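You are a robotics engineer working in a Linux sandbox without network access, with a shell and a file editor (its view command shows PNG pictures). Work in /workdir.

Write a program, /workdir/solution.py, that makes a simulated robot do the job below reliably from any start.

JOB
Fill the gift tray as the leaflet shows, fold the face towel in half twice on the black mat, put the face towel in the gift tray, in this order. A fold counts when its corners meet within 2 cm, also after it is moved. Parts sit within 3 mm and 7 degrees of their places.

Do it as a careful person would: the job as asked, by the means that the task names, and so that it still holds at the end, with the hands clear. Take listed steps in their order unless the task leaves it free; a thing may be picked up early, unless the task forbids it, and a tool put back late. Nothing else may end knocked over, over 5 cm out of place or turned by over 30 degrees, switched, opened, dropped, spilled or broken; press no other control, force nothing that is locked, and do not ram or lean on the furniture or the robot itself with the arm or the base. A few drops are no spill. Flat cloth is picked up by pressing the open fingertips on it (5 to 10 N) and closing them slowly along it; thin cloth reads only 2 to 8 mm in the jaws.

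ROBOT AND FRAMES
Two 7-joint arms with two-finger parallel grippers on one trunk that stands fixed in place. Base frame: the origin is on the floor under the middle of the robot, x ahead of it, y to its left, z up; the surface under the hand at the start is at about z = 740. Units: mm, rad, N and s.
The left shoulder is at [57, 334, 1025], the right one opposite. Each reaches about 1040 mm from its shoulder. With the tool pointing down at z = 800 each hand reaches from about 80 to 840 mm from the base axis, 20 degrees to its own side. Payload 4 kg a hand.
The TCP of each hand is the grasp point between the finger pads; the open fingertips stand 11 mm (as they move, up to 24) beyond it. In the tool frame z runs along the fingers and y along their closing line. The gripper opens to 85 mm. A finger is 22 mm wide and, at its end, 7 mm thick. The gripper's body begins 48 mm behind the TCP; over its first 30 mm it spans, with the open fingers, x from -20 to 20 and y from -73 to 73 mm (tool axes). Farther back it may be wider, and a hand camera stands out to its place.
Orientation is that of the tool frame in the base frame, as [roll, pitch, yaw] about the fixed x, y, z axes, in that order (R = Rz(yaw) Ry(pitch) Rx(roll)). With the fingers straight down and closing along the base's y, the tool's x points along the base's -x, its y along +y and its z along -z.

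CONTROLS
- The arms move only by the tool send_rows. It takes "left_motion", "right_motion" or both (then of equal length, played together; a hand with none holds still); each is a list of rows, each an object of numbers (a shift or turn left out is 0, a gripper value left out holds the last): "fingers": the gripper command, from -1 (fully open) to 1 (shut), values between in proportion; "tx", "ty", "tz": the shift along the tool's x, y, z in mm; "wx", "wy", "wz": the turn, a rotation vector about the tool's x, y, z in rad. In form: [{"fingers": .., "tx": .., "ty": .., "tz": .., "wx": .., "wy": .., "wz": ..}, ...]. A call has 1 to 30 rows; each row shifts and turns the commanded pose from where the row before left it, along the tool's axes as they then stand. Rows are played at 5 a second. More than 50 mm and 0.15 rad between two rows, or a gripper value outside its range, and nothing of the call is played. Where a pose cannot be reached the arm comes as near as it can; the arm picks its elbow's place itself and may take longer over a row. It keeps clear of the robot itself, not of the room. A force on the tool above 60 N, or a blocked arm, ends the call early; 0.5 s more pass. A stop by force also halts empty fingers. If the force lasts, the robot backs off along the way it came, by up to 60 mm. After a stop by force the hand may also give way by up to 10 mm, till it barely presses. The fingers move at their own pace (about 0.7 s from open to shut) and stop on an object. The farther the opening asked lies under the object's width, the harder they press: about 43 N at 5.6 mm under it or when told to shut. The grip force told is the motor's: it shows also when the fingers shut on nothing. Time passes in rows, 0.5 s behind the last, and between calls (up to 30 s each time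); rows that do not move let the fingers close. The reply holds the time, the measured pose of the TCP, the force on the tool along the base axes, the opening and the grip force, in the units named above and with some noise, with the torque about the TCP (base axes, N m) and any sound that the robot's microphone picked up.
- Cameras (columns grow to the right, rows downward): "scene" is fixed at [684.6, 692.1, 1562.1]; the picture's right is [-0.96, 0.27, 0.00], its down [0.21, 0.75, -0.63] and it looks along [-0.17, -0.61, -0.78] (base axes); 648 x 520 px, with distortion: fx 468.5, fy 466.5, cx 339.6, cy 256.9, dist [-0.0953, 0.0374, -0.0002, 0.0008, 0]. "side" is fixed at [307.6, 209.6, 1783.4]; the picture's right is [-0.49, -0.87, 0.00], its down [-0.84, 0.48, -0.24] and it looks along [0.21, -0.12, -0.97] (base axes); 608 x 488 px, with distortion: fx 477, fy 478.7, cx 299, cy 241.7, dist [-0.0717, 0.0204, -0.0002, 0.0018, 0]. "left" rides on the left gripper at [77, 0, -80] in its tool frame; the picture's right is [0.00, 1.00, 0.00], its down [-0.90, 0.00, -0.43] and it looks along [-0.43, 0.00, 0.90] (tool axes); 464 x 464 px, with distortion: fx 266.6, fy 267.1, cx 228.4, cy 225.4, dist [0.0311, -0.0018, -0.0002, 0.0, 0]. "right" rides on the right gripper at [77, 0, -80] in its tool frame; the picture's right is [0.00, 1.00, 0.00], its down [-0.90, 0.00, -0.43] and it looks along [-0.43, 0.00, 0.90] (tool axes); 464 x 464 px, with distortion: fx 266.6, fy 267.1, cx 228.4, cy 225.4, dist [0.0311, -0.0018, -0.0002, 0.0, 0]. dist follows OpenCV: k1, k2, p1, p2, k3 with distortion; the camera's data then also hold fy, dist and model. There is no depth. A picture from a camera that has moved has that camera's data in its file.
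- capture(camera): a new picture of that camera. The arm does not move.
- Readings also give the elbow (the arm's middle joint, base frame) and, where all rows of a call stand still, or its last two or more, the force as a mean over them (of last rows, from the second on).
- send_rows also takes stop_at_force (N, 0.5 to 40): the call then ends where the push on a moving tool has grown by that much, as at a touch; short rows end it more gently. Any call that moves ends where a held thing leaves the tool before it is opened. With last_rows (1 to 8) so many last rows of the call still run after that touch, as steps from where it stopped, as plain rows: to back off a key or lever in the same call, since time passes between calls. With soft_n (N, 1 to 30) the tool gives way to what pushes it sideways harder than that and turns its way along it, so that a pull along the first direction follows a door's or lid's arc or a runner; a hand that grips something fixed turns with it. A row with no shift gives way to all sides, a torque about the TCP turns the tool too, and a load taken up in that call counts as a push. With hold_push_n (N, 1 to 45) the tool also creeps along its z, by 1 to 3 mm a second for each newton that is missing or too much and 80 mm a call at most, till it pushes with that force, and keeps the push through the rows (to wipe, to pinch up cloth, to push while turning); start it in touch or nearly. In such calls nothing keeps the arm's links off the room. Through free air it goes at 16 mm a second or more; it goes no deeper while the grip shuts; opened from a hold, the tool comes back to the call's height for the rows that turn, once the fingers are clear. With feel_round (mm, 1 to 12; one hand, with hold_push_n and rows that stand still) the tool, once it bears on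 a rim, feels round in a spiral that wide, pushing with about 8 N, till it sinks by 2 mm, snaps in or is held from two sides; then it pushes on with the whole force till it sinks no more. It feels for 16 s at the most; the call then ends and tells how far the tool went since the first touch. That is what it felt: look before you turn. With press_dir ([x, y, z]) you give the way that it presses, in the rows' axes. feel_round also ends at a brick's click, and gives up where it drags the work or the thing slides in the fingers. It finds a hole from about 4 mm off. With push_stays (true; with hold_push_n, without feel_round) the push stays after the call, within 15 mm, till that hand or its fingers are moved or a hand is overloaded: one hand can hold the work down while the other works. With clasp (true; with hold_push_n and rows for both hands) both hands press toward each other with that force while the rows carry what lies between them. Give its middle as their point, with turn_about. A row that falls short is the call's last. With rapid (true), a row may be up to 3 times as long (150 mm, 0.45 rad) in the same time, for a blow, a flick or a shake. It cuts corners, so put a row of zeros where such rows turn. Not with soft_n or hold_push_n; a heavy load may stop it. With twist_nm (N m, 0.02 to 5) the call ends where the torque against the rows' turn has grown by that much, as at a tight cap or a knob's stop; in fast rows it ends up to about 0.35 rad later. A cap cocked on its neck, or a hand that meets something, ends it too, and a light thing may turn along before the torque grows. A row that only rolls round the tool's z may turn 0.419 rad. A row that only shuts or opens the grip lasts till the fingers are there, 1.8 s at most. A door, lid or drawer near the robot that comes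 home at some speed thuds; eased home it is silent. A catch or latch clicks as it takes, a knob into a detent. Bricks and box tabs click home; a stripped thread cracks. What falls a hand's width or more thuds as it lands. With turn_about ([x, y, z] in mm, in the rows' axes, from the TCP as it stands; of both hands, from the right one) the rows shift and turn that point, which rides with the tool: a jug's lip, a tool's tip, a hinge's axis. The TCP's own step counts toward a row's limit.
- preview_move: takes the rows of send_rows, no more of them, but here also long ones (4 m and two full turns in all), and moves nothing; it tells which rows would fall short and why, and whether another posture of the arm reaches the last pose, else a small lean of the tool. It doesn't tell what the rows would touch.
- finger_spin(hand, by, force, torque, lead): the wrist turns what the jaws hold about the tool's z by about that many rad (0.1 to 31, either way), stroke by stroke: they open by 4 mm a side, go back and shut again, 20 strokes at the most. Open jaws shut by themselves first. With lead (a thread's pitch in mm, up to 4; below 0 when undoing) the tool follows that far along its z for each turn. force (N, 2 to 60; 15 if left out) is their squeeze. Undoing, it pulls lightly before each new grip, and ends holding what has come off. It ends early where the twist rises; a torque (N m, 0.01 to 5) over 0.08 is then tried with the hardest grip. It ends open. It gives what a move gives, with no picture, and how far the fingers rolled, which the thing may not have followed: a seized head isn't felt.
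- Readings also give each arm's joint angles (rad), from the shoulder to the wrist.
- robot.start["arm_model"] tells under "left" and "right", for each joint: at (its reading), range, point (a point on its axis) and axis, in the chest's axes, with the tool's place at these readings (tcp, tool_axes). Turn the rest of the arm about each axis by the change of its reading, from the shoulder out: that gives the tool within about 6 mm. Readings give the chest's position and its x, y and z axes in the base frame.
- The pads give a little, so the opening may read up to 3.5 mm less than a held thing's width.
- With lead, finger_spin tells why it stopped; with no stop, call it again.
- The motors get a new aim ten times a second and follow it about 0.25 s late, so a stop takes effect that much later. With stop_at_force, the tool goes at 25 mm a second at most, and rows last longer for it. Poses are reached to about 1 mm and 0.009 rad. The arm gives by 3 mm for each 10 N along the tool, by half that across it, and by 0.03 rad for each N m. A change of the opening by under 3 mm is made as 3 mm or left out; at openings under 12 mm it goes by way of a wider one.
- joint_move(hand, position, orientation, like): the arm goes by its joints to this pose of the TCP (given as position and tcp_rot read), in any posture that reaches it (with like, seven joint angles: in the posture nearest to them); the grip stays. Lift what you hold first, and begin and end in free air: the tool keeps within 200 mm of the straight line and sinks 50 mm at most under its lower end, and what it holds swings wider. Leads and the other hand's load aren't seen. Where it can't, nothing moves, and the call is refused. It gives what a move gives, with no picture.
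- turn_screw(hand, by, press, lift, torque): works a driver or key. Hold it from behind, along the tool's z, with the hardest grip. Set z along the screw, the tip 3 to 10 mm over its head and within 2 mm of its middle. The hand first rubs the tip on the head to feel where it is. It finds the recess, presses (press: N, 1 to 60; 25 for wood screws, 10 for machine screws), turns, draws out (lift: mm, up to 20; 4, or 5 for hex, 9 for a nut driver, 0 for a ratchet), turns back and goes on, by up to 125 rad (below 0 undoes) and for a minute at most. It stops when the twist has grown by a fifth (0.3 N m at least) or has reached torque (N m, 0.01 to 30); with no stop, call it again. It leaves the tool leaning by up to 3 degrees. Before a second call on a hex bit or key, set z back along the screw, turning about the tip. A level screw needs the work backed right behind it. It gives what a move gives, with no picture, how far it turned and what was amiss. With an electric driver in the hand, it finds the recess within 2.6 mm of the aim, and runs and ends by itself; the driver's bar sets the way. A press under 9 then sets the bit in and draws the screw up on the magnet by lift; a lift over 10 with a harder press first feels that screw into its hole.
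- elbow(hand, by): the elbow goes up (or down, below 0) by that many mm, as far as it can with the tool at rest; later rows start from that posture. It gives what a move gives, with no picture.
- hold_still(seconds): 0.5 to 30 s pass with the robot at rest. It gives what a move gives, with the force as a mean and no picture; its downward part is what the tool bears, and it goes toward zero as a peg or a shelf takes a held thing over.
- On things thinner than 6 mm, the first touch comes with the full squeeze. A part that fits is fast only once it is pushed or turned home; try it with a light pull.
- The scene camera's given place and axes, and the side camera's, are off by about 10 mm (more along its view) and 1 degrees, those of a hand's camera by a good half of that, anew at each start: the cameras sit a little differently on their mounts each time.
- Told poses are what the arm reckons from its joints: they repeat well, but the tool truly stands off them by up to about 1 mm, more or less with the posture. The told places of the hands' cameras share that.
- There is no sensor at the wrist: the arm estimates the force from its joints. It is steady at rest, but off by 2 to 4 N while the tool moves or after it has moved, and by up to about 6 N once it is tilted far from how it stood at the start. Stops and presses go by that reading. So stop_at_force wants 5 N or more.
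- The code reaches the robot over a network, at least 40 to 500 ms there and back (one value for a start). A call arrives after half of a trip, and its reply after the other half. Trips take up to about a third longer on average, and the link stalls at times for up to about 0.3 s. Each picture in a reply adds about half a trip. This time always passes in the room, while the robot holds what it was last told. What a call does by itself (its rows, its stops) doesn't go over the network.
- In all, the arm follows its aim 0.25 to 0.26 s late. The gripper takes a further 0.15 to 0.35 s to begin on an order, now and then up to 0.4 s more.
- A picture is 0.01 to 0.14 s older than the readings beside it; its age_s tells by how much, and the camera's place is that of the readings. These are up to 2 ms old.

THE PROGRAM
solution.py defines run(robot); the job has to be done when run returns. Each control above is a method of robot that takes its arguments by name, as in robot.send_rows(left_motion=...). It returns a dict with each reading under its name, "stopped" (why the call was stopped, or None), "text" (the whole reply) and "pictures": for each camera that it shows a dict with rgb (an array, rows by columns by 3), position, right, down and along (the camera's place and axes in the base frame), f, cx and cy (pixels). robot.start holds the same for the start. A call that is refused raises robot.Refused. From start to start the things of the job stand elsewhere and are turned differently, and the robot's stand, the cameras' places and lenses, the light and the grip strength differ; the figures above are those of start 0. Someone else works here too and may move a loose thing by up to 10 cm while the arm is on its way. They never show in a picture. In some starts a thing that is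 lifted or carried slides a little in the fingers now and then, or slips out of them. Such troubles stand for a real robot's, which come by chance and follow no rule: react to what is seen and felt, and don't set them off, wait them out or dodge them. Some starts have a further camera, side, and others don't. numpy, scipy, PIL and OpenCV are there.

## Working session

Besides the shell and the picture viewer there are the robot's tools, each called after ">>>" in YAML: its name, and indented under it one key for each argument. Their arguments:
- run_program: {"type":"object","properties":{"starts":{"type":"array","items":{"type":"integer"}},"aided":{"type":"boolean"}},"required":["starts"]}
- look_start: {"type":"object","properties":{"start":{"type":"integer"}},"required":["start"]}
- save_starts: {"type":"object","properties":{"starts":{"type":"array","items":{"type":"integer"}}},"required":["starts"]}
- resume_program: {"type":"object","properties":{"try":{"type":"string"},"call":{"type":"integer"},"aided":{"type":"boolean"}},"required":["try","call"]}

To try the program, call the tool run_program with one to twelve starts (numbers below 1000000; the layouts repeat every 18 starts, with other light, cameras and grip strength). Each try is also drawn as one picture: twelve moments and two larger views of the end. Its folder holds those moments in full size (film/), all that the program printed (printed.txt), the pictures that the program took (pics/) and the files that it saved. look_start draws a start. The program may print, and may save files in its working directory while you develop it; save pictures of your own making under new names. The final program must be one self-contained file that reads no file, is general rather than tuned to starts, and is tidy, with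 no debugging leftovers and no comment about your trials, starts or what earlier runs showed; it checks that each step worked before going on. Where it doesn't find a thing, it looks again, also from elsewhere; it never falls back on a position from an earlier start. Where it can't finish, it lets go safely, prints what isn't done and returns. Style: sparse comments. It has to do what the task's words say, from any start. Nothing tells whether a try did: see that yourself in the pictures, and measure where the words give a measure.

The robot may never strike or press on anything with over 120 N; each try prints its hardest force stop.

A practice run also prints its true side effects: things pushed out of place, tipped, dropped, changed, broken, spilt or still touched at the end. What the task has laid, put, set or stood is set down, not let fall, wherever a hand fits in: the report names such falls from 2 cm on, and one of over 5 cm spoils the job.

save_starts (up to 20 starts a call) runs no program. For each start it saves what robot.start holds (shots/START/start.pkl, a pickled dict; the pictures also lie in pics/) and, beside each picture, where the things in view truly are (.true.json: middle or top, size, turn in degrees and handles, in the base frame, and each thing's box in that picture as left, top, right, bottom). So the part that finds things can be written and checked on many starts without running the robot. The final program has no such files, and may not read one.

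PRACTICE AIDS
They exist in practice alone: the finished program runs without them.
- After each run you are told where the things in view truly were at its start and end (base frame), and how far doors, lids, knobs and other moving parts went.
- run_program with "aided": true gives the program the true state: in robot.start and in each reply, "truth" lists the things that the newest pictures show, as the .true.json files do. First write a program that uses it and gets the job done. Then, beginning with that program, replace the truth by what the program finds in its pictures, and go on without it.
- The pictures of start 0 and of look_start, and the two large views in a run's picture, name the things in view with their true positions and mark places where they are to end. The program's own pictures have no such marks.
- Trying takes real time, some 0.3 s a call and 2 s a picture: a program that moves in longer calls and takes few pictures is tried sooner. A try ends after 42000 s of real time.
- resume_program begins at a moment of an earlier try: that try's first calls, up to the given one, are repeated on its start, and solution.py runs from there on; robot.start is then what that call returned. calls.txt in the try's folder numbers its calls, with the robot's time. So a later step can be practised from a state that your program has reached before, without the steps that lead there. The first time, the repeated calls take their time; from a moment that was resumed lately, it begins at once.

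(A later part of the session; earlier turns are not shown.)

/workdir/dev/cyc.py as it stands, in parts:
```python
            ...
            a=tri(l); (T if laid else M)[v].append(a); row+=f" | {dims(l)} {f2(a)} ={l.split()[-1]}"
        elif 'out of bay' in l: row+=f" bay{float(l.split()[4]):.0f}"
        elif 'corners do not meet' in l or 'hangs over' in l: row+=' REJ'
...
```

>>> run_program:
  starts: [124,125,126,127,128,129,130,131,132,133,134,135]
  aided: true

```text
start 124: the program ran to its end; ended at 1632 s after 753 calls; force stops 0; side effects: none; picture: runs/042_start124/film.png
truly, at the start (base frame, mm): gift tray middle [570.0, -228.0, 757.0], turned -61.0 degrees; face cream jar middle [594.0, 322.0, 762.0], turned -95.0 degrees; serum bottle middle [511.0, 304.0, 784.0], turned -103.0 degrees; wrapped soap middle [458.0, 260.0, 765.0], turned -87.0 degrees; lip balm middle [831.0, 121.0, 773.0], turned 26.0 degrees; roll-on perfume middle [758.0, 291.0, 780.0], turned -74.0 degrees; face towel middle [516.0, 129.0, 762.0], its own corners [[455.0, 99.0, 745.0], [545.0, 30.0, 748.0], [590.0, 262.0, 744.0], [420.0, 95.0, 784.0]], 31% lying open; black mat top [575.0, 30.0, 742.0], turned 90.0 degrees; gift tray top [542.0, -244.0, 746.0], turned 119.0 degrees; saddle hook middle [506.0, 435.0, 771.0], turned -90.0 degrees; yellow nail polish middle [506.0, -505.0, 774.0], turned -90.0 degrees; blue nail polish middle [572.0, -505.0, 774.0], turned -90.0 degrees; lipstick cap middle [440.0, -505.0, 760.0], turned 90.0 degrees; beige foundation bottle middle [638.0, -505.0, 776.0], turned -90.0 degrees; saddle hook middle [506.0, 480.0, 771.0], turned -90.0 degrees
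truly, at the end (base frame, mm): gift tray middle [566.0, -230.0, 757.0], turned -61.0 degrees; face cream jar middle [637.0, -114.0, 777.0], turned 69.0 degrees; serum bottle middle [706.0, -238.0, 797.0], turned 41.0 degrees; wrapped soap middle [674.0, -180.0, 779.0], turned 119.0 degrees; lip balm middle [659.0, -153.0, 788.0], turned 176.0 degrees; roll-on perfume middle [689.0, -208.0, 794.0], turned 75.0 degrees; face towel middle [542.0, -245.0, 758.0], its own corners [[443.0, -229.0, 769.0], [434.0, -240.0, 757.0], [447.0, -241.0, 755.0], [444.0, -242.0, 749.0]], 27% lying open; black mat top [575.0, 30.0, 742.0], turned 90.0 degrees; gift tray top [538.0, -246.0, 746.0], turned 119.0 degrees; cream foundation bottle middle [704.0, -505.0, 776.0], turned -90.0 degrees; gift tray leaflet middle [960.0, -87.0, 873.0], turned -90.0 degrees; beige foundation bottle middle [638.0, -505.0, 776.0], turned -90.0 degrees; saddle hook middle [506.0, 435.0, 771.0], turned -90.0 degrees; hook holder middle [527.0, 480.0, 760.0], turned -90.0 degrees; blue nail polish middle [572.0, -505.0, 774.0], turned -90.0 degrees; brown foundation bottle middle [704.0, -570.0, 776.0], turned -90.0 degrees
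face cream jar: the fingers did not close on it
face towel: it slipped out of the fingers
face towel: it slipped out of the fingers
face towel: its corners do not meet
Done.

start 125: the program ran to its end; ended at 1884 s after 803 calls; force stops 0; side effects: none; picture: runs/042_start125/film.png
truly, at the start (base frame, mm): gift tray middle [540.0, -208.0, 756.0], turned 25.0 degrees; face cream jar middle [602.0, 366.0, 762.0], turned -135.0 degrees; serum bottle middle [483.0, 310.0, 784.0], turned -101.0 degrees; wrapped soap middle [344.0, 351.0, 765.0], turned -128.0 degrees; lip balm middle [432.0, 372.0, 773.0], turned -58.0 degrees; roll-on perfume middle [429.0, 331.0, 780.0], turned -93.0 degrees; face towel middle [476.0, 130.0, 760.0], its own corners [[386.0, 110.0, 745.0], [469.0, 24.0, 746.0], [600.0, 224.0, 746.0], [364.0, 168.0, 760.0]], 35% lying open; black mat top [525.0, 80.0, 742.0], turned 90.0 degrees; gift tray top [554.0, -238.0, 746.0], turned -155.0 degrees; saddle hook middle [456.0, 485.0, 771.0], turned -90.0 degrees; rack post middle [605.0, 505.0, 818.0], turned 90.0 degrees; gift tray leaflet middle [864.0, -63.0, 873.0], turned -74.0 degrees; saddle hook middle [456.0, 530.0, 771.0], turned -90.0 degrees; hook holder middle [478.0, 530.0, 760.0], turned -90.0 degrees; saddle hook middle [456.0, 575.0, 771.0], turned -90.0 degrees; rack post middle [605.0, 575.0, 818.0], turned 90.0 degrees
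truly, at the end (base frame, mm): gift tray middle [541.0, -209.0, 756.0], turned 24.0 degrees; face cream jar middle [431.0, -129.0, 776.0], turned 99.0 degrees; serum bottle middle [560.0, -71.0, 799.0], turned 130.0 degrees; wrapped soap middle [500.0, -98.0, 779.0], turned -156.0 degrees; lip balm middle [471.0, -111.0, 788.0], turned 177.0 degrees; roll-on perfume middle [528.0, -86.0, 794.0], turned 141.0 degrees; face towel middle [553.0, -245.0, 759.0], its own corners [[537.0, -345.0, 760.0], [539.0, -344.0, 772.0], [533.0, -343.0, 749.0], [544.0, -345.0, 753.0]], 26% lying open; black mat top [525.0, 80.0, 742.0], turned 90.0 degrees; gift tray top [554.0, -239.0, 746.0], turned -156.0 degrees; saddle hook middle [456.0, 530.0, 771.0], turned -90.0 degrees; saddle hook middle [456.0, 485.0, 771.0], turned -90.0 degrees; saddle hook middle [456.0, 575.0, 771.0], turned -90.0 degrees; hook holder middle [478.0, 530.0, 760.0], turned -90.0 degrees; rack post middle [605.0, 575.0, 818.0], turned 90.0 degrees; blue nail polish middle [522.0, -455.0, 774.0], turned -90.0 degrees; yellow nail polish middle [456.0, -455.0, 774.0], turned -90.0 degrees
face towel: its corners do not meet
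face towel: its corners do not meet
face towel: the towel's corner is not where it was
Done.

start 126: the program ran to its end; ended at 1833 s after 824 calls; force stops 0; side effects: none; picture: runs/042_start126/film.png
truly, at the start (base frame, mm): gift tray middle [574.0, -136.0, 757.0], turned -176.0 degrees; face cream jar middle [689.0, 401.0, 762.0], turned -8.0 degrees; serum bottle middle [845.0, 312.0, 784.0], turned 141.0 degrees; wrapped soap middle [485.0, 378.0, 765.0], turned -40.0 degrees; lip balm middle [420.0, 386.0, 773.0], turned 75.0 degrees; roll-on perfume middle [835.0, 421.0, 780.0], turned -174.0 degrees; face towel middle [643.0, 217.0, 760.0], its own corners [[579.0, 208.0, 745.0], [629.0, 109.0, 747.0], [777.0, 289.0, 743.0], [528.0, 328.0, 745.0]], 41% lying open; black mat top [575.0, 130.0, 742.0], turned 90.0 degrees; gift tray top [571.0, -104.0, 747.0], turned 4.0 degrees; saddle hook middle [506.0, 535.0, 771.0], turned -90.0 degrees; rack post middle [655.0, 555.0, 818.0], turned 90.0 degrees; yellow nail polish middle [506.0, -405.0, 774.0], turned -90.0 degrees; saddle hook middle [506.0, 580.0, 771.0], turned -90.0 degrees; blue nail polish middle [572.0, -405.0, 774.0], turned -90.0 degrees; lipstick cap middle [440.0, -405.0, 760.0], turned 90.0 degrees; hook holder middle [527.0, 580.0, 760.0], turned -90.0 degrees
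truly, at the end (base frame, mm): gift tray middle [572.0, -130.0, 757.0], turned -176.0 degrees; face cream jar middle [649.0, -243.0, 774.0], turned -153.0 degrees; serum bottle middle [507.0, -254.0, 796.0], turned -29.0 degrees; wrapped soap middle [573.0, -249.0, 777.0], turned -175.0 degrees; lip balm middle [604.0, -247.0, 786.0], turned -71.0 degrees; roll-on perfume middle [542.0, -251.0, 792.0], turned 41.0 degrees; face towel middle [576.0, -98.0, 759.0], its own corners [[622.0, -10.0, 751.0], [618.0, -4.0, 756.0], [622.0, -5.0, 763.0], [613.0, -11.0, 772.0]], 26% lying open; black mat top [575.0, 130.0, 742.0], turned 90.0 degrees; gift tray top [570.0, -97.0, 747.0], turned 4.0 degrees; blue nail polish middle [572.0, -405.0, 774.0], turned -90.0 degrees; beige foundation bottle middle [638.0, -405.0, 776.0], turned -90.0 degrees; yellow nail polish middle [506.0, -405.0, 774.0], turned -90.0 degrees; cream foundation bottle middle [704.0, -405.0, 776.0], turned -90.0 degrees; lipstick cap middle [440.0, -405.0, 760.0], turned 90.0 degrees; lipstick cap middle [506.0, -470.0, 760.0], turned 90.0 degrees; lipstick cap middle [440.0, -470.0, 760.0], turned 90.0 degrees
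Done.

start 127: the program ran to its end; ended at 2096 s after 949 calls; force stops 0; side effects: none; picture: runs/042_start127/film.png
truly, at the start (base frame, mm): gift tray middle [627.0, -392.0, 755.0], turned -93.0 degrees; face cream jar middle [612.0, 232.0, 762.0], turned -157.0 degrees; serum bottle middle [798.0, 262.0, 784.0], turned -156.0 degrees; wrapped soap middle [728.0, 224.0, 765.0], turned 98.0 degrees; lip balm middle [519.0, 206.0, 773.0], turned -70.0 degrees; roll-on perfume middle [757.0, 167.0, 780.0], turned -138.0 degrees; face towel middle [545.0, 12.0, 760.0], its own corners [[479.0, -6.0, 745.0], [544.0, -93.0, 747.0], [674.0, 88.0, 747.0], [426.0, 71.0, 747.0]], 36% lying open; black mat top [575.0, -20.0, 742.0], turned 90.0 degrees; gift tray top [594.0, -390.0, 745.0], turned 87.0 degrees; saddle hook middle [506.0, 385.0, 771.0], turned -90.0 degrees; rack post middle [655.0, 405.0, 818.0], turned 90.0 degrees; lipstick cap middle [440.0, -555.0, 760.0], turned 90.0 degrees; yellow nail polish middle [506.0, -555.0, 774.0], turned -90.0 degrees; saddle hook middle [506.0, 430.0, 771.0], turned -90.0 degrees; blue nail polish middle [572.0, -555.0, 774.0], turned -90.0 degrees; hook holder middle [527.0, 430.0, 760.0], turned -90.0 degrees
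truly, at the end (base frame, mm): gift tray middle [622.0, -390.0, 755.0], turned -92.0 degrees; face cream jar middle [743.0, -329.0, 774.0], turned -22.0 degrees; serum bottle middle [736.0, -471.0, 796.0], turned 75.0 degrees; wrapped soap middle [740.0, -404.0, 777.0], turned 88.0 degrees; lip balm middle [741.0, -373.0, 785.0], turned 62.0 degrees; roll-on perfume middle [738.0, -435.0, 792.0], turned -40.0 degrees; face towel middle [587.0, -386.0, 758.0], its own corners [[496.0, -335.0, 753.0], [500.0, -331.0, 748.0], [512.0, -325.0, 771.0], [500.0, -330.0, 759.0]], 26% lying open; black mat top [575.0, -20.0, 742.0], turned 90.0 degrees; gift tray top [589.0, -389.0, 745.0], turned 88.0 degrees; cream foundation bottle middle [704.0, -555.0, 776.0], turned -90.0 degrees; brown foundation bottle middle [704.0, -620.0, 776.0], turned -90.0 degrees; beige foundation bottle middle [638.0, -555.0, 776.0], turned -90.0 degrees; green nail polish middle [638.0, -620.0, 774.0], turned -90.0 degrees; lipstick cap middle [704.0, -685.0, 760.0], turned 90.0 degrees; blue nail polish middle [572.0, -555.0, 774.0], turned -90.0 degrees; orange lipstick middle [638.0, -685.0, 772.0], turned -90.0 degrees
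wrapped soap: it slipped out of the fingers
wrapped soap: it slipped out of the fingers
wrapped soap: it slipped out of the fingers
roll-on perfume: it slipped out of the fingers
serum bottle: it slipped out of the fingers
face towel: its corners do not meet
face towel: it slipped out of the fingers
face towel: its corners do not meet
face towel: its corners do not meet
Done.

start 128: the program ran to its end; ended at 1955 s after 830 calls; force stops 0; side effects: none; picture: runs/042_start128/film.png
truly, at the start (base frame, mm): gift tray middle [440.0, -274.0, 757.0], turned -68.0 degrees; face cream jar middle [258.0, 226.0, 762.0], turned 107.0 degrees; serum bottle middle [610.0, 88.0, 784.0], turned 80.0 degrees; wrapped soap middle [486.0, 246.0, 765.0], turned -91.0 degrees; lip balm middle [695.0, 143.0, 773.0], turned -59.0 degrees; roll-on perfume middle [684.0, 216.0, 780.0], turned -34.0 degrees; face towel middle [419.0, 46.0, 761.0], its own corners [[342.0, 9.0, 745.0], [441.0, -55.0, 748.0], [524.0, 168.0, 746.0], [299.0, 73.0, 745.0]], 36% lying open; black mat top [425.0, -20.0, 742.0], turned 90.0 degrees; gift tray top [410.0, -286.0, 746.0], turned 112.0 degrees; rack post middle [505.0, 475.0, 818.0], turned 90.0 degrees; hook rack sign middle [345.0, 675.0, 766.0], turned -90.0 degrees; hook rack base middle [465.0, 675.0, 751.0], turned -90.0 degrees; saddle hook middle [356.0, 475.0, 771.0], turned -90.0 degrees; rack post middle [505.0, 405.0, 818.0], turned 90.0 degrees; saddle hook middle [356.0, 430.0, 771.0], turned -90.0 degrees; notched bar middle [280.0, 675.0, 749.0], turned -90.0 degrees
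truly, at the end (base frame, mm): gift tray middle [441.0, -274.0, 757.0], turned -68.0 degrees; face cream jar middle [524.0, -167.0, 777.0], turned -145.0 degrees; serum bottle middle [578.0, -299.0, 797.0], turned -137.0 degrees; wrapped soap middle [553.0, -237.0, 779.0], turned 112.0 degrees; lip balm middle [541.0, -208.0, 788.0], turned 83.0 degrees; roll-on perfume middle [565.0, -266.0, 794.0], turned 85.0 degrees; face towel middle [367.0, -19.0, 755.0], its own corners [[308.0, -106.0, 755.0], [310.0, -102.0, 770.0], [308.0, -98.0, 745.0], [311.0, -106.0, 749.0]], 25% lying open; black mat top [425.0, -20.0, 742.0], turned 90.0 degrees; gift tray top [410.0, -286.0, 746.0], turned 112.0 degrees; cream foundation bottle middle [554.0, -555.0, 776.0], turned -90.0 degrees; gift tray leaflet middle [768.0, -112.0, 873.0], turned -94.0 degrees; saddle hook middle [356.0, 430.0, 771.0], turned -90.0 degrees; beige foundation bottle middle [488.0, -555.0, 776.0], turned -90.0 degrees; saddle hook middle [356.0, 385.0, 771.0], turned -90.0 degrees; saddle hook middle [356.0, 475.0, 771.0], turned -90.0 degrees; rack post middle [505.0, 405.0, 818.0], turned 90.0 degrees
lip balm: it does not sit in its pocket
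face towel: it slipped out of the fingers
face towel: its corners do not meet
face towel: it slipped out of the fingers
face towel: the fingers did not get hold of the towel
face towel: it slipped out of the fingers
Done.

start 129: the program ran to its end; ended at 1824 s after 758 calls; force stops 0; side effects: none; picture: runs/042_start129/film.png
truly, at the start (base frame, mm): gift tray middle [522.0, -100.0, 757.0], turned 176.0 degrees; face cream jar middle [550.0, 367.0, 762.0], turned 24.0 degrees; serum bottle middle [709.0, 164.0, 784.0], turned -111.0 degrees; wrapped soap middle [411.0, 393.0, 765.0], turned -135.0 degrees; lip balm middle [492.0, 439.0, 773.0], turned 109.0 degrees; roll-on perfume middle [660.0, 388.0, 780.0], turned -154.0 degrees; face towel middle [542.0, 227.0, 764.0], its own corners [[480.0, 209.0, 745.0], [559.0, 126.0, 747.0], [629.0, 344.0, 746.0], [463.0, 192.0, 790.0]], 30% lying open; black mat top [525.0, 130.0, 742.0], turned 90.0 degrees; gift tray top [524.0, -67.0, 747.0], turned -4.0 degrees; saddle hook middle [456.0, 535.0, 771.0], turned -90.0 degrees; rack post middle [605.0, 555.0, 818.0], turned 90.0 degrees; saddle hook middle [456.0, 580.0, 771.0], turned -90.0 degrees; hook holder middle [477.0, 580.0, 760.0], turned -90.0 degrees; yellow nail polish middle [456.0, -405.0, 774.0], turned -90.0 degrees; blue nail polish middle [522.0, -405.0, 774.0], turned -90.0 degrees; lipstick cap middle [390.0, -405.0, 760.0], turned 90.0 degrees
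truly, at the end (base frame, mm): gift tray middle [533.0, -96.0, 757.0], turned 175.0 degrees; face cream jar middle [590.0, -220.0, 774.0], turned 30.0 degrees; serum bottle middle [448.0, -208.0, 797.0], turned 51.0 degrees; wrapped soap middle [514.0, -213.0, 777.0], turned 174.0 degrees; lip balm middle [545.0, -217.0, 786.0], turned 118.0 degrees; roll-on perfume middle [483.0, -211.0, 793.0], turned -147.0 degrees; face towel middle [538.0, -62.0, 760.0], its own corners [[606.0, 11.0, 770.0], [608.0, 17.0, 762.0], [600.0, 19.0, 756.0], [604.0, 15.0, 751.0]], 26% lying open; black mat top [525.0, 130.0, 742.0], turned 90.0 degrees; gift tray top [536.0, -64.0, 747.0], turned -5.0 degrees; blue nail polish middle [522.0, -405.0, 774.0], turned -90.0 degrees; beige foundation bottle middle [588.0, -405.0, 776.0], turned -90.0 degrees; yellow nail polish middle [456.0, -405.0, 774.0], turned -90.0 degrees; lipstick cap middle [390.0, -405.0, 760.0], turned 90.0 degrees; cream foundation bottle middle [654.0, -405.0, 776.0], turned -90.0 degrees; teal nail polish middle [522.0, -470.0, 774.0], turned -90.0 degrees; lipstick cap middle [456.0, -470.0, 760.0], turned 90.0 degrees
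serum bottle: it slipped out of the fingers
face towel: its corners do not meet
face towel: the right hand fell short of its aim
face towel: the fingers did not get hold of the towel
Done.

start 130: the program ran to its end; ended at 1836 s after 831 calls; force stops 0; side effects: none; picture: runs/042_start130/film.png
truly, at the start (base frame, mm): gift tray middle [593.0, -261.0, 755.0], turned 86.0 degrees; face cream jar middle [730.0, 394.0, 762.0], turned -72.0 degrees; serum bottle middle [526.0, 377.0, 784.0], turned -140.0 degrees; wrapped soap middle [460.0, 387.0, 765.0], turned -97.0 degrees; lip balm middle [574.0, 370.0, 773.0], turned 128.0 degrees; roll-on perfume middle [619.0, 382.0, 780.0], turned -17.0 degrees; face towel middle [605.0, 156.0, 762.0], its own corners [[529.0, 155.0, 745.0], [593.0, 57.0, 747.0], [725.0, 237.0, 745.0], [512.0, 150.0, 764.0]], 30% lying open; black mat top [575.0, 130.0, 742.0], turned 90.0 degrees; gift tray top [625.0, -263.0, 745.0], turned -94.0 degrees; saddle hook middle [506.0, 580.0, 771.0], turned -90.0 degrees; saddle hook middle [506.0, 625.0, 771.0], turned -90.0 degrees; saddle hook middle [506.0, 535.0, 771.0], turned -90.0 degrees; hook holder middle [528.0, 580.0, 760.0], turned -90.0 degrees; notched bar middle [430.0, 825.0, 749.0], turned -90.0 degrees; lipstick cap middle [440.0, -405.0, 760.0], turned 90.0 degrees; yellow nail polish middle [506.0, -405.0, 774.0], turned -90.0 degrees
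truly, at the end (base frame, mm): gift tray middle [595.0, -262.0, 755.0], turned 86.0 degrees; face cream jar middle [473.0, -320.0, 774.0], turned -136.0 degrees; serum bottle middle [483.0, -179.0, 796.0], turned 156.0 degrees; wrapped soap middle [478.0, -245.0, 777.0], turned -94.0 degrees; lip balm middle [476.0, -275.0, 785.0], turned 64.0 degrees; roll-on perfume middle [480.0, -213.0, 792.0], turned -81.0 degrees; face towel middle [516.0, 121.0, 748.0], its own corners [[456.0, -60.0, 757.0], [455.0, -53.0, 747.0], [455.0, 299.0, 745.0], [456.0, 292.0, 760.0]], 51% lying open; gift tray top [628.0, -264.0, 745.0], turned -94.0 degrees; yellow nail polish middle [506.0, -405.0, 774.0], turned -90.0 degrees; blue nail polish middle [572.0, -405.0, 774.0], turned -90.0 degrees; beige foundation bottle middle [638.0, -405.0, 776.0], turned -90.0 degrees; lipstick cap middle [440.0, -405.0, 760.0], turned 90.0 degrees; teal nail polish middle [572.0, -470.0, 774.0], turned -90.0 degrees; lipstick cap middle [506.0, -470.0, 760.0], turned 90.0 degrees; cream foundation bottle middle [704.0, -405.0, 776.0], turned -90.0 degrees; saddle hook middle [506.0, 535.0, 771.0], turned -90.0 degrees
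face towel: its corners do not meet
face towel: it slipped out of the fingers
Done.

start 131: the program ran to its end; ended at 1888 s after 789 calls; force stops 0; side effects: none; picture: runs/042_start131/film.png
truly, at the start (base frame, mm): gift tray middle [580.0, -205.0, 756.0], turned 109.0 degrees; face cream jar middle [484.0, 408.0, 762.0], turned 98.0 degrees; serum bottle middle [702.0, 334.0, 784.0], turned -96.0 degrees; wrapped soap middle [603.0, 354.0, 765.0], turned -63.0 degrees; lip balm middle [546.0, 332.0, 773.0], turned 15.0 degrees; roll-on perfume middle [678.0, 385.0, 780.0], turned 13.0 degrees; face towel middle [546.0, 150.0, 760.0], its own corners [[470.0, 143.0, 745.0], [538.0, 49.0, 746.0], [664.0, 240.0, 745.0], [439.0, 163.0, 769.0]], 31% lying open; black mat top [575.0, 80.0, 742.0], turned 90.0 degrees; gift tray top [610.0, -194.0, 746.0], turned -71.0 degrees; saddle hook middle [506.0, 485.0, 771.0], turned -90.0 degrees; yellow nail polish middle [506.0, -455.0, 774.0], turned -90.0 degrees; blue nail polish middle [572.0, -455.0, 774.0], turned -90.0 degrees; lipstick cap middle [440.0, -455.0, 760.0], turned 90.0 degrees; beige foundation bottle middle [638.0, -455.0, 776.0], turned -90.0 degrees; saddle hook middle [506.0, 530.0, 771.0], turned -90.0 degrees; rack post middle [655.0, 505.0, 818.0], turned 90.0 degrees
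truly, at the end (base frame, mm): gift tray middle [581.0, -205.0, 756.0], turned 110.0 degrees; face cream jar middle [493.0, -307.0, 774.0], turned 58.0 degrees; serum bottle middle [445.0, -174.0, 798.0], turned -137.0 degrees; wrapped soap middle [467.0, -236.0, 778.0], turned -70.0 degrees; lip balm middle [478.0, -266.0, 786.0], turned -24.0 degrees; roll-on perfume middle [457.0, -207.0, 793.0], turned -28.0 degrees; face towel middle [617.0, -196.0, 759.0], its own corners [[711.0, -214.0, 769.0], [721.0, -204.0, 758.0], [720.0, -208.0, 753.0], [712.0, -213.0, 749.0]], 27% lying open; black mat top [575.0, 80.0, 742.0], turned 90.0 degrees; gift tray top [612.0, -194.0, 746.0], turned -70.0 degrees; yellow nail polish middle [506.0, -455.0, 774.0], turned -90.0 degrees; blue nail polish middle [572.0, -455.0, 774.0], turned -90.0 degrees; saddle hook middle [506.0, 485.0, 771.0], turned -90.0 degrees; lipstick cap middle [440.0, -455.0, 760.0], turned 90.0 degrees; saddle hook middle [506.0, 530.0, 771.0], turned -90.0 degrees; beige foundation bottle middle [638.0, -455.0, 776.0], turned -90.0 degrees; saddle hook middle [506.0, 575.0, 771.0], turned -90.0 degrees
face towel: its corners do not meet
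Done.

start 132: the program ran to its end; ended at 1593 s after 757 calls; force stops 0; side effects: none; picture: runs/042_start132/film.png
truly, at the start (base frame, mm): gift tray middle [542.0, -226.0, 756.0], turned 79.0 degrees; face cream jar middle [562.0, 367.0, 762.0], turned -72.0 degrees; serum bottle middle [466.0, 363.0, 784.0], turned 45.0 degrees; wrapped soap middle [412.0, 354.0, 765.0], turned -11.0 degrees; lip balm middle [621.0, 310.0, 773.0], turned -20.0 degrees; roll-on perfume middle [675.0, 378.0, 780.0], turned -180.0 degrees; face towel middle [520.0, 81.0, 761.0], its own corners [[448.0, 63.0, 745.0], [521.0, -24.0, 748.0], [649.0, 166.0, 746.0], [408.0, 129.0, 762.0]], 35% lying open; black mat top [525.0, 80.0, 742.0], turned 90.0 degrees; gift tray top [574.0, -232.0, 746.0], turned -101.0 degrees; rack post middle [605.0, 505.0, 818.0], turned 90.0 degrees; saddle hook middle [456.0, 485.0, 771.0], turned -90.0 degrees; saddle hook middle [456.0, 530.0, 771.0], turned -90.0 degrees; rack post middle [605.0, 575.0, 818.0], turned 90.0 degrees; hook holder middle [478.0, 530.0, 760.0], turned -90.0 degrees; saddle hook middle [456.0, 575.0, 771.0], turned -90.0 degrees; blue nail polish middle [522.0, -455.0, 774.0], turned -90.0 degrees
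truly, at the end (base frame, mm): gift tray middle [543.0, -226.0, 756.0], turned 79.0 degrees; face cream jar middle [415.0, -270.0, 774.0], turned -158.0 degrees; serum bottle middle [441.0, -131.0, 798.0], turned -25.0 degrees; wrapped soap middle [428.0, -196.0, 778.0], turned -101.0 degrees; lip balm middle [423.0, -227.0, 786.0], turned -90.0 degrees; roll-on perfume middle [434.0, -166.0, 794.0], turned 110.0 degrees; face towel middle [462.0, 49.0, 755.0], its own corners [[409.0, -45.0, 755.0], [399.0, -29.0, 771.0], [399.0, -32.0, 745.0], [402.0, -35.0, 754.0]], 27% lying open; black mat top [525.0, 80.0, 742.0], turned 90.0 degrees; gift tray top [574.0, -232.0, 746.0], turned -101.0 degrees; saddle hook middle [456.0, 485.0, 771.0], turned -90.0 degrees; saddle hook middle [456.0, 530.0, 771.0], turned -90.0 degrees; yellow nail polish middle [456.0, -455.0, 774.0], turned -90.0 degrees; blue nail polish middle [522.0, -455.0, 774.0], turned -90.0 degrees; saddle hook middle [456.0, 575.0, 771.0], turned -90.0 degrees; rack post middle [605.0, 505.0, 818.0], turned 90.0 degrees; lipstick cap middle [390.0, -455.0, 760.0], turned 90.0 degrees
face towel: it slipped out of the fingers
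face towel: it slipped out of the fingers
face towel: it slipped out of the fingers
face towel: it slipped out of the fingers
face towel: its corners do not meet
Done.

start 133: the program ran to its end; ended at 1946 s after 914 calls; force stops 0; side effects: none; picture: runs/042_start133/film.png
truly, at the start (base frame, mm): gift tray middle [547.0, -275.0, 757.0], turned 43.0 degrees; face cream jar middle [343.0, 90.0, 763.0], turned 162.0 degrees; serum bottle middle [602.0, 237.0, 784.0], turned -104.0 degrees; wrapped soap middle [454.0, 261.0, 765.0], turned 54.0 degrees; lip balm middle [346.0, 259.0, 773.0], turned 58.0 degrees; roll-on perfume middle [540.0, 212.0, 780.0], turned 48.0 degrees; face towel middle [586.0, 7.0, 762.0], its own corners [[522.0, -30.0, 745.0], [625.0, -83.0, 748.0], [653.0, 141.0, 747.0], [523.0, -19.0, 795.0]], 30% lying open; black mat top [525.0, -20.0, 742.0], turned 90.0 degrees; gift tray top [569.0, -299.0, 746.0], turned -137.0 degrees; saddle hook middle [456.0, 385.0, 771.0], turned -90.0 degrees; rack post middle [605.0, 405.0, 818.0], turned 90.0 degrees; saddle hook middle [456.0, 430.0, 771.0], turned -90.0 degrees; hook holder middle [478.0, 430.0, 760.0], turned -90.0 degrees; rack post middle [605.0, 475.0, 818.0], turned 90.0 degrees; saddle hook middle [456.0, 475.0, 771.0], turned -90.0 degrees; gift tray leaflet middle [853.0, 25.0, 873.0], turned -88.0 degrees
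truly, at the end (base frame, mm): gift tray middle [547.0, -284.0, 757.0], turned 39.0 degrees; face cream jar middle [421.0, -234.0, 776.0], turned 27.0 degrees; serum bottle middle [531.0, -145.0, 798.0], turned 142.0 degrees; wrapped soap middle [479.0, -188.0, 779.0], turned 39.0 degrees; lip balm middle [455.0, -207.0, 787.0], turned -53.0 degrees; roll-on perfume middle [504.0, -167.0, 794.0], turned -63.0 degrees; face towel middle [464.0, 87.0, 748.0], its own corners [[401.0, -92.0, 758.0], [402.0, -88.0, 751.0], [405.0, 263.0, 743.0], [406.0, 258.0, 759.0]], 51% lying open; black mat top [525.0, -20.0, 742.0], turned 90.0 degrees; gift tray top [568.0, -310.0, 747.0], turned -141.0 degrees; saddle hook middle [456.0, 385.0, 771.0], turned -90.0 degrees; saddle hook middle [456.0, 430.0, 771.0], turned -90.0 degrees; hook holder middle [478.0, 430.0, 760.0], turned -90.0 degrees; rack post middle [605.0, 405.0, 818.0], turned 90.0 degrees; saddle hook middle [456.0, 475.0, 771.0], turned -90.0 degrees; rack post middle [605.0, 475.0, 818.0], turned 90.0 degrees; blue nail polish middle [522.0, -555.0, 774.0], turned -90.0 degrees
face cream jar: the fingers did not close on it
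face towel: its corners do not meet
face towel: its corners do not meet
face towel: the fingers did not get hold of the towel
face towel: its corners do not meet
Done.

start 134: the program ran to its end; ended at 1834 s after 789 calls; force stops 0; side effects: none; picture: runs/042_start134/film.png
truly, at the start (base frame, mm): gift tray middle [439.0, -332.0, 756.0], turned -107.0 degrees; face cream jar middle [380.0, 269.0, 762.0], turned 27.0 degrees; serum bottle middle [616.0, 120.0, 784.0], turned 11.0 degrees; wrapped soap middle [568.0, 266.0, 765.0], turned 100.0 degrees; lip balm middle [448.0, 246.0, 773.0], turned 132.0 degrees; roll-on perfume middle [303.0, 209.0, 780.0], turned 67.0 degrees; face towel middle [440.0, 45.0, 761.0], its own corners [[374.0, 8.0, 745.0], [475.0, -53.0, 748.0], [513.0, 172.0, 746.0], [347.0, 8.0, 768.0]], 31% lying open; black mat top [425.0, -20.0, 742.0], turned 90.0 degrees; gift tray top [408.0, -323.0, 746.0], turned 73.0 degrees; gift tray leaflet middle [754.0, -2.0, 873.0], turned -92.0 degrees; rack post middle [505.0, 405.0, 818.0], turned 90.0 degrees; beige foundation bottle middle [488.0, -555.0, 776.0], turned -90.0 degrees; saddle hook middle [356.0, 385.0, 771.0], turned -90.0 degrees; blue nail polish middle [422.0, -555.0, 774.0], turned -90.0 degrees; cream foundation bottle middle [554.0, -555.0, 776.0], turned -90.0 degrees; yellow nail polish middle [356.0, -555.0, 774.0], turned -90.0 degrees
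truly, at the end (base frame, mm): gift tray middle [429.0, -329.0, 756.0], turned -107.0 degrees; face cream jar middle [561.0, -299.0, 775.0], turned 129.0 degrees; serum bottle middle [521.0, -435.0, 796.0], turned 115.0 degrees; wrapped soap middle [540.0, -371.0, 778.0], turned -107.0 degrees; lip balm middle [549.0, -341.0, 787.0], turned -125.0 degrees; roll-on perfume middle [531.0, -401.0, 793.0], turned 140.0 degrees; face towel middle [394.0, -316.0, 760.0], its own corners [[343.0, -242.0, 778.0], [326.0, -240.0, 766.0], [332.0, -240.0, 762.0], [326.0, -237.0, 752.0]], 26% lying open; black mat top [425.0, -20.0, 742.0], turned 90.0 degrees; gift tray top [398.0, -319.0, 746.0], turned 73.0 degrees; cream foundation bottle middle [554.0, -555.0, 776.0], turned -90.0 degrees; beige foundation bottle middle [488.0, -555.0, 776.0], turned -90.0 degrees; saddle hook middle [356.0, 385.0, 771.0], turned -90.0 degrees; saddle hook middle [356.0, 430.0, 771.0], turned -90.0 degrees; brown foundation bottle middle [554.0, -620.0, 776.0], turned -90.0 degrees; blue nail polish middle [422.0, -555.0, 774.0], turned -90.0 degrees; saddle hook middle [356.0, 475.0, 771.0], turned -90.0 degrees
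face towel: its corners do not meet
face towel: the right hand fell short of its aim
face towel: its corners do not meet
Done.

start 135: the program ran to its end; ended at 1874 s after 867 calls; force stops 0; side effects: none; picture: runs/042_start135/film.png
truly, at the start (base frame, mm): gift tray middle [443.0, -302.0, 755.0], turned 87.0 degrees; face cream jar middle [435.0, 269.0, 762.0], turned 122.0 degrees; serum bottle middle [241.0, 321.0, 784.0], turned -170.0 degrees; wrapped soap middle [234.0, 43.0, 765.0], turned -174.0 degrees; lip balm middle [339.0, 305.0, 773.0], turned -172.0 degrees; roll-on perfume middle [586.0, 323.0, 780.0], turned -89.0 degrees; face towel middle [431.0, 105.0, 762.0], its own corners [[367.0, 90.0, 745.0], [440.0, 3.0, 748.0], [531.0, 211.0, 746.0], [350.0, 79.0, 782.0]], 30% lying open; black mat top [425.0, 30.0, 742.0], turned 90.0 degrees; gift tray top [476.0, -303.0, 745.0], turned -93.0 degrees; gift tray leaflet middle [762.0, -69.0, 873.0], turned -86.0 degrees; beige foundation bottle middle [488.0, -505.0, 776.0], turned -90.0 degrees; cream foundation bottle middle [554.0, -505.0, 776.0], turned -90.0 degrees; blue nail polish middle [422.0, -505.0, 774.0], turned -90.0 degrees; yellow nail polish middle [356.0, -505.0, 774.0], turned -90.0 degrees; green nail polish middle [488.0, -570.0, 774.0], turned -90.0 degrees; brown foundation bottle middle [554.0, -570.0, 776.0], turned -90.0 degrees
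truly, at the end (base frame, mm): gift tray middle [443.0, -302.0, 755.0], turned 87.0 degrees; face cream jar middle [322.0, -363.0, 774.0], turned 44.0 degrees; serum bottle middle [328.0, -221.0, 796.0], turned 113.0 degrees; wrapped soap middle [326.0, -288.0, 777.0], turned 88.0 degrees; lip balm middle [324.0, -318.0, 785.0], turned 117.0 degrees; roll-on perfume middle [327.0, -256.0, 792.0], turned -167.0 degrees; face towel middle [362.0, 21.0, 749.0], its own corners [[294.0, -153.0, 753.0], [312.0, -153.0, 758.0], [314.0, 194.0, 751.0], [300.0, 203.0, 752.0]], 52% lying open; black mat top [425.0, 30.0, 742.0], turned 90.0 degrees; gift tray top [476.0, -303.0, 745.0], turned -93.0 degrees; yellow nail polish middle [356.0, -505.0, 774.0], turned -90.0 degrees; blue nail polish middle [422.0, -505.0, 774.0], turned -90.0 degrees; lipstick cap middle [290.0, -505.0, 760.0], turned 90.0 degrees; saddle hook middle [356.0, 435.0, 771.0], turned -90.0 degrees; beige foundation bottle middle [488.0, -505.0, 776.0], turned -90.0 degrees; cream foundation bottle middle [554.0, -505.0, 776.0], turned -90.0 degrees; lipstick cap middle [356.0, -570.0, 760.0], turned 90.0 degrees
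face towel: its corners do not meet
face towel: the right hand fell short of its aim
face towel: the towel's corner is not where it was
face towel: the left hand fell short of its aim
Done.
```

```bash
cd /workdir; sed -i "s/        elif 'out of bay' in l/        elif ' STACK ' in l: row+=' e%.0f'%float(l.split()[-1])\n        elif 'out of bay' in l/" dev/cyc.py; python dev/cyc.py 042 | sed 's/^ *//'; for s in 129 134 135; do grep -B2 -A1 "fell short" runs/042_start$s/log.txt | cut -c1-170; done
```

```text
124  596.6 360/126/128   5, -5  -6,-11 e8 e14 | 181/127/129   1, -5  -7,-12  -5, -2 =14 e11 | w14.8>12.0 | 178/126/131   6, -9   0,-11   7,-10 =12 bay-3 e14
124 1491.4 360/125/123   2, -4   1, -8 e2 e7 | 181/133/129   0, -3  -7,-14 -12,  0 =15 e16 | w14.8>13.6 | 180/132/132   1,  3  -7, -7 -12,  6 =14 bay-15 e18 REJ
125  570.5 360/125/125   4, -3  -1, -9 e2 e10 | 181/130/128   0, -4  -3, -7  -6,  5 =12 e14 | w16.0>14.4 | 174/131/132   1,-12  -1,-13   0, -1 =13 bay-17 e16 REJ
125  991.4 360/125/125   2, -5  -2, -9 e7 e10 | 182/130/129   3, -6  -4, -9  -4,  4 =13 e14 | w15.2>14.1 | 170/130/132   4,  1   0, -3  -2, 10 =13 bay-20 e19 REJ
125 1771.3 364/126/127   6,-11  -3,-15 e16 e16 | 182/127/130   6,-10  -3, -9   2, -6 =12 e2 | w14.1>13.7
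126  691.9 358/125/125   4, -2   0, -2 e3 e1 | 182/130/130  -1, -2  -8, -8 -10,  7 =15 e16 | w14.7>14.1 | 175/133/125   7, -4  -1, -6  11, -3 =12 bay-11 e13
126 1286.9 359/124/122   1, -4   1, -3 e2 e1 | 181/131/128  -2, -3  -8, -8 -11,  9 =17 e17 | w14.7>14.1 | 174/132/131   2, -2  -1, -8   1,  4 =12 bay-15 e14
126 1705.1 361/123/127   7, -5  -5,-11 e16 e13 | 182/126/128   2, -7  -4, -8  -2,  0 =9 e9 | w14.7>13.2 | 178/131/126   3, -7  -1, -5   9,  0 =11 bay-11 e12
127  993.8 357/126/126   0,  3   7,-10 e4 e14 | 180/130/132  -3,  3  10, -5  -3,  8 =18 e21 REJ
127 1275.9 362/127/132  -3, -5 -19,-12 REJ
127 1419.3 365/126/126   5,-10   1,-13 e2 e15 | 183/130/131   3,-10   3,-13   0, -2 =13 e12 | w15.5>14.1 | 176/128/130   7, -7   6, -5  10, -2 =10 bay-18 e12
127 1961.9 363/126/125   5, -5   2,-10 e7 e12 | 181/130/130   3, -4   1, -8  -3,  4 =13 e14 | w15.5>13.7 | 174/130/132   4, -4  -1,  0  -5, 12 =19 bay-15 e19 REJ
128  633.0 359/124/128   5, -3  -5, -4 e6 e8 | 182/128/129   1, -3   4,-10   2,  5 =15 e17 SLIP
128  908.1 355/129/125  -7,  4   3, -8 e10 e9 | 181/131/130  -9,  4   1, -4  -5, 12 =17 e21 REJ
128 1247.6 362/125/124   8, -8  -1,-17 e11 e16 | 182/128/131   6, -7   3, -9   2, -3 =9 e8 SLIP
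128 1866.2 360/123/126   1, -9  -3,-13 e2 e12 | 179/128/130   2, -9  -2, -8   1, -4 =9 e6 SLIP
129  748.8 361/128/124  -6, -3   1,-14 e3 e14 | 181/138/131  -6, -1 -11, -9 -14,  6 =16 REJ
129 1101.7 365/128/126   8, -9  -3,-13 e13 e12 | 181/129/130   7, -8  -4,-10  -2, -3 =11 e8 | w14.1>12.9 | 172/134/128  12, -7   2, -4   7, -5 =14 bay-11 e11
129 1683.7 364/126/123   4,-13  -1,-15 e3 e15 | 180/130/131   2,-12  -5,-13  -5, -7 =14 e7 | w13.5>12.3 | 173/135/129   4, -4  -4, -2  -2,  4 =10 bay-17 e8
130  735.8 358/125/125   7, -2   0, -6 e6 e7 | 181/131/130   2, -1  -1, -7  -6,  7 =15 e17 | w13.2>12.4 | 174/129/128   7,  5   3,  8  17,  6 =18 bay-11 e18 REJ
130 1260.3 361/124/125   7, -8   4,-13 e12 e15 | 183/130/129   6, -8   4,-12  -2, -5 =13 e11 | w14.4>12.8 | 178/132/130   8, -6   3, -6   4, -2 =10 bay-17 e10
131  864.1 362/125/126   6,-11  -2,-13 e15 e13 | 182/127/130   5,-11  -2,-14  -1, -7 =14 e8 | w13.7>12.2 | 180/132/134  13, -9   9, -8  13, -9 =16 bay-14 e18 REJ
131 1742.8 362/123/123   3,-10   4,-14 e7 e15 | 183/128/130   3,-10   5,-17   2, -8 =18 e12 | w10.1>9.4 | 175/131/131  -4,-16  -5,-26 -13,-15 =26 e15 | w14.0>13.3
132  512.5 360/125/125   1, -1   2,  0 e2 e1 | 179/130/130   0,  0   4, -2  -4, 14 =18 e17 SLIP SLIP
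132  921.8 356/128/130 -18,  6  -7,-13 e2 e15 | 177/133/130 -18,  5 -26,  2 -20,  7 =26 e2 | w18.5>15.2 | 173/133/135 -21, 18 -28, 11 -14, 11 =30 bay-17 e13
132 1540.5 360/125/126   8, -4   8, -5 e12 e12 | 184/131/131   3, -3  10,-13   0,  3 =19 e19 REJ
133  567.6 362/123/124   5, -8   0,-16 e12 e15 | 181/128/130   5, -7   2, -7   1,  2 =10 e11 | w18.4>13.3 | 175/131/132   4,  0   3,  0   0, 16 =16 bay-12 e17 REJ
133  907.4 362/126/127   9,-12  -4,-15 e16 e16 | 182/128/129   8,-11   2,-12   3, -6 =14 e9 | w18.4>13.6 | 181/133/131   8,-10   5, -9   6, -6 =13 bay-19 e17 REJ
133 1419.5 355/122/125   5, -3   7,-11 e7 e14 | 178/131/127   6, -2  13, -7   4,  6 =16 e19 REJ
134  612.3 362/123/125   2, -1   7, -8 e4 e13 | 179/130/126   0,  0   5, -3  -5, 10 =16 e18 | w13.9>13.2 | 178/133/130   1,  0   9,  0   1, 18 =20 bay-14 e22 REJ
134 1132.3 365/125/124   4,-11   2,-12 e8 e13 | 182/130/130   4,-10   1,-10   0, -1 =11 e10 | w14.4>13.2 | 176/131/130   5, -8   4, -6  10, -5 =11 bay-19 e15
134 1706.0 360/125/123   6, -3   2, -2 e6 e3 | 181/130/128   1, -3   3, -8  -2,  7 =16 e17 | w14.8>13.2 | 172/132/131   2,  6   3,  1   1, 18 =18 bay-17 e17 REJ
135  509.2 360/113/125   5, -6  -1, -7 REJ
strip  33 median [[5.0, -5.0], [0.0, -11.0]] sd [[5.2, 4.5], [5.0, 4.4]]
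mat  32 median [[2.0, -4.5], [0.0, -9.0], [-2.5, 2.5]] sd [[5.1, 4.9], [7.1, 4.8], [5.5, 6.6]]
tray  20 median [[4.0, -4.0], [1.0, -5.0], [2.5, 2.0]] sd [[6.6, 6.9], [7.5, 5.7], [7.7, 8.6]]
 951.9    pinch right [521.6 192.2 768.6] [0.   0.01] 769.4 w 4.5 32.6 gap 90.78
 959.4 diagonal 381.3 [0.4 0.1 1.4] [ 1.   1.  -2.4] TRUE [[509,319,806],[482,445,985],[499,171,803],[478,41,986]] open 0.31 top 1000.0 sides [221,329,225,333]
 965.0 PRINT face towel: the right hand fell short of its aim
 978.8 JOINT MOVE t: 987.7
 804.2 tail [416.46 -20.36] 67.41 <418,-23 @121 f1.1> TRUE [[401,132,745],[417,-23,753],[370,267,743],[303,301,949]] open 0.54 top 949.0 sides [156,294,219,282]
 805.7 TEXT right hand out of reach, approached as far as the arm can: row 2 (row 2: joint 1 at its end (1 is at the shoulder); short by 8.0 mm and 0.122 rad)
 805.7 PRINT face towel: the right hand fell short of its aim
 820.2 JOINT MOVE t: 827.0
 876.3 tail [454.77  61.65] 84.83 <458,59 @110 f2.3> TRUE [[323,369,940],[327,317,746],[457,60,746],[324,233,747]] open 0.36 top 953.0 sides [201,288,218,236]
 877.2 TEXT right hand out of reach, approached as far as the arm can: row 1 (row 1: joint 1 at its end (1 is at the shoulder); short by 9.0 mm and 0.105 rad)
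 877.2 PRINT face towel: the right hand fell short of its aim
 890.4 JOINT MOVE t: 897.4
--
1306.5    pinch left [522.6 190.9 768.7] [0. 0.] 769.4 w 4.4 21.0 gap 66.18
1310.0 TEXT left hand out of reach, approached as far as the arm can: row 13 (row 13: joint 1 at its end (1 is at the shoulder); short by 15.0 mm and 0.035 rad)
1310.0 PRINT face towel: the left hand fell short of its aim
1323.3 JOINT MOVE t: 1339.5
```

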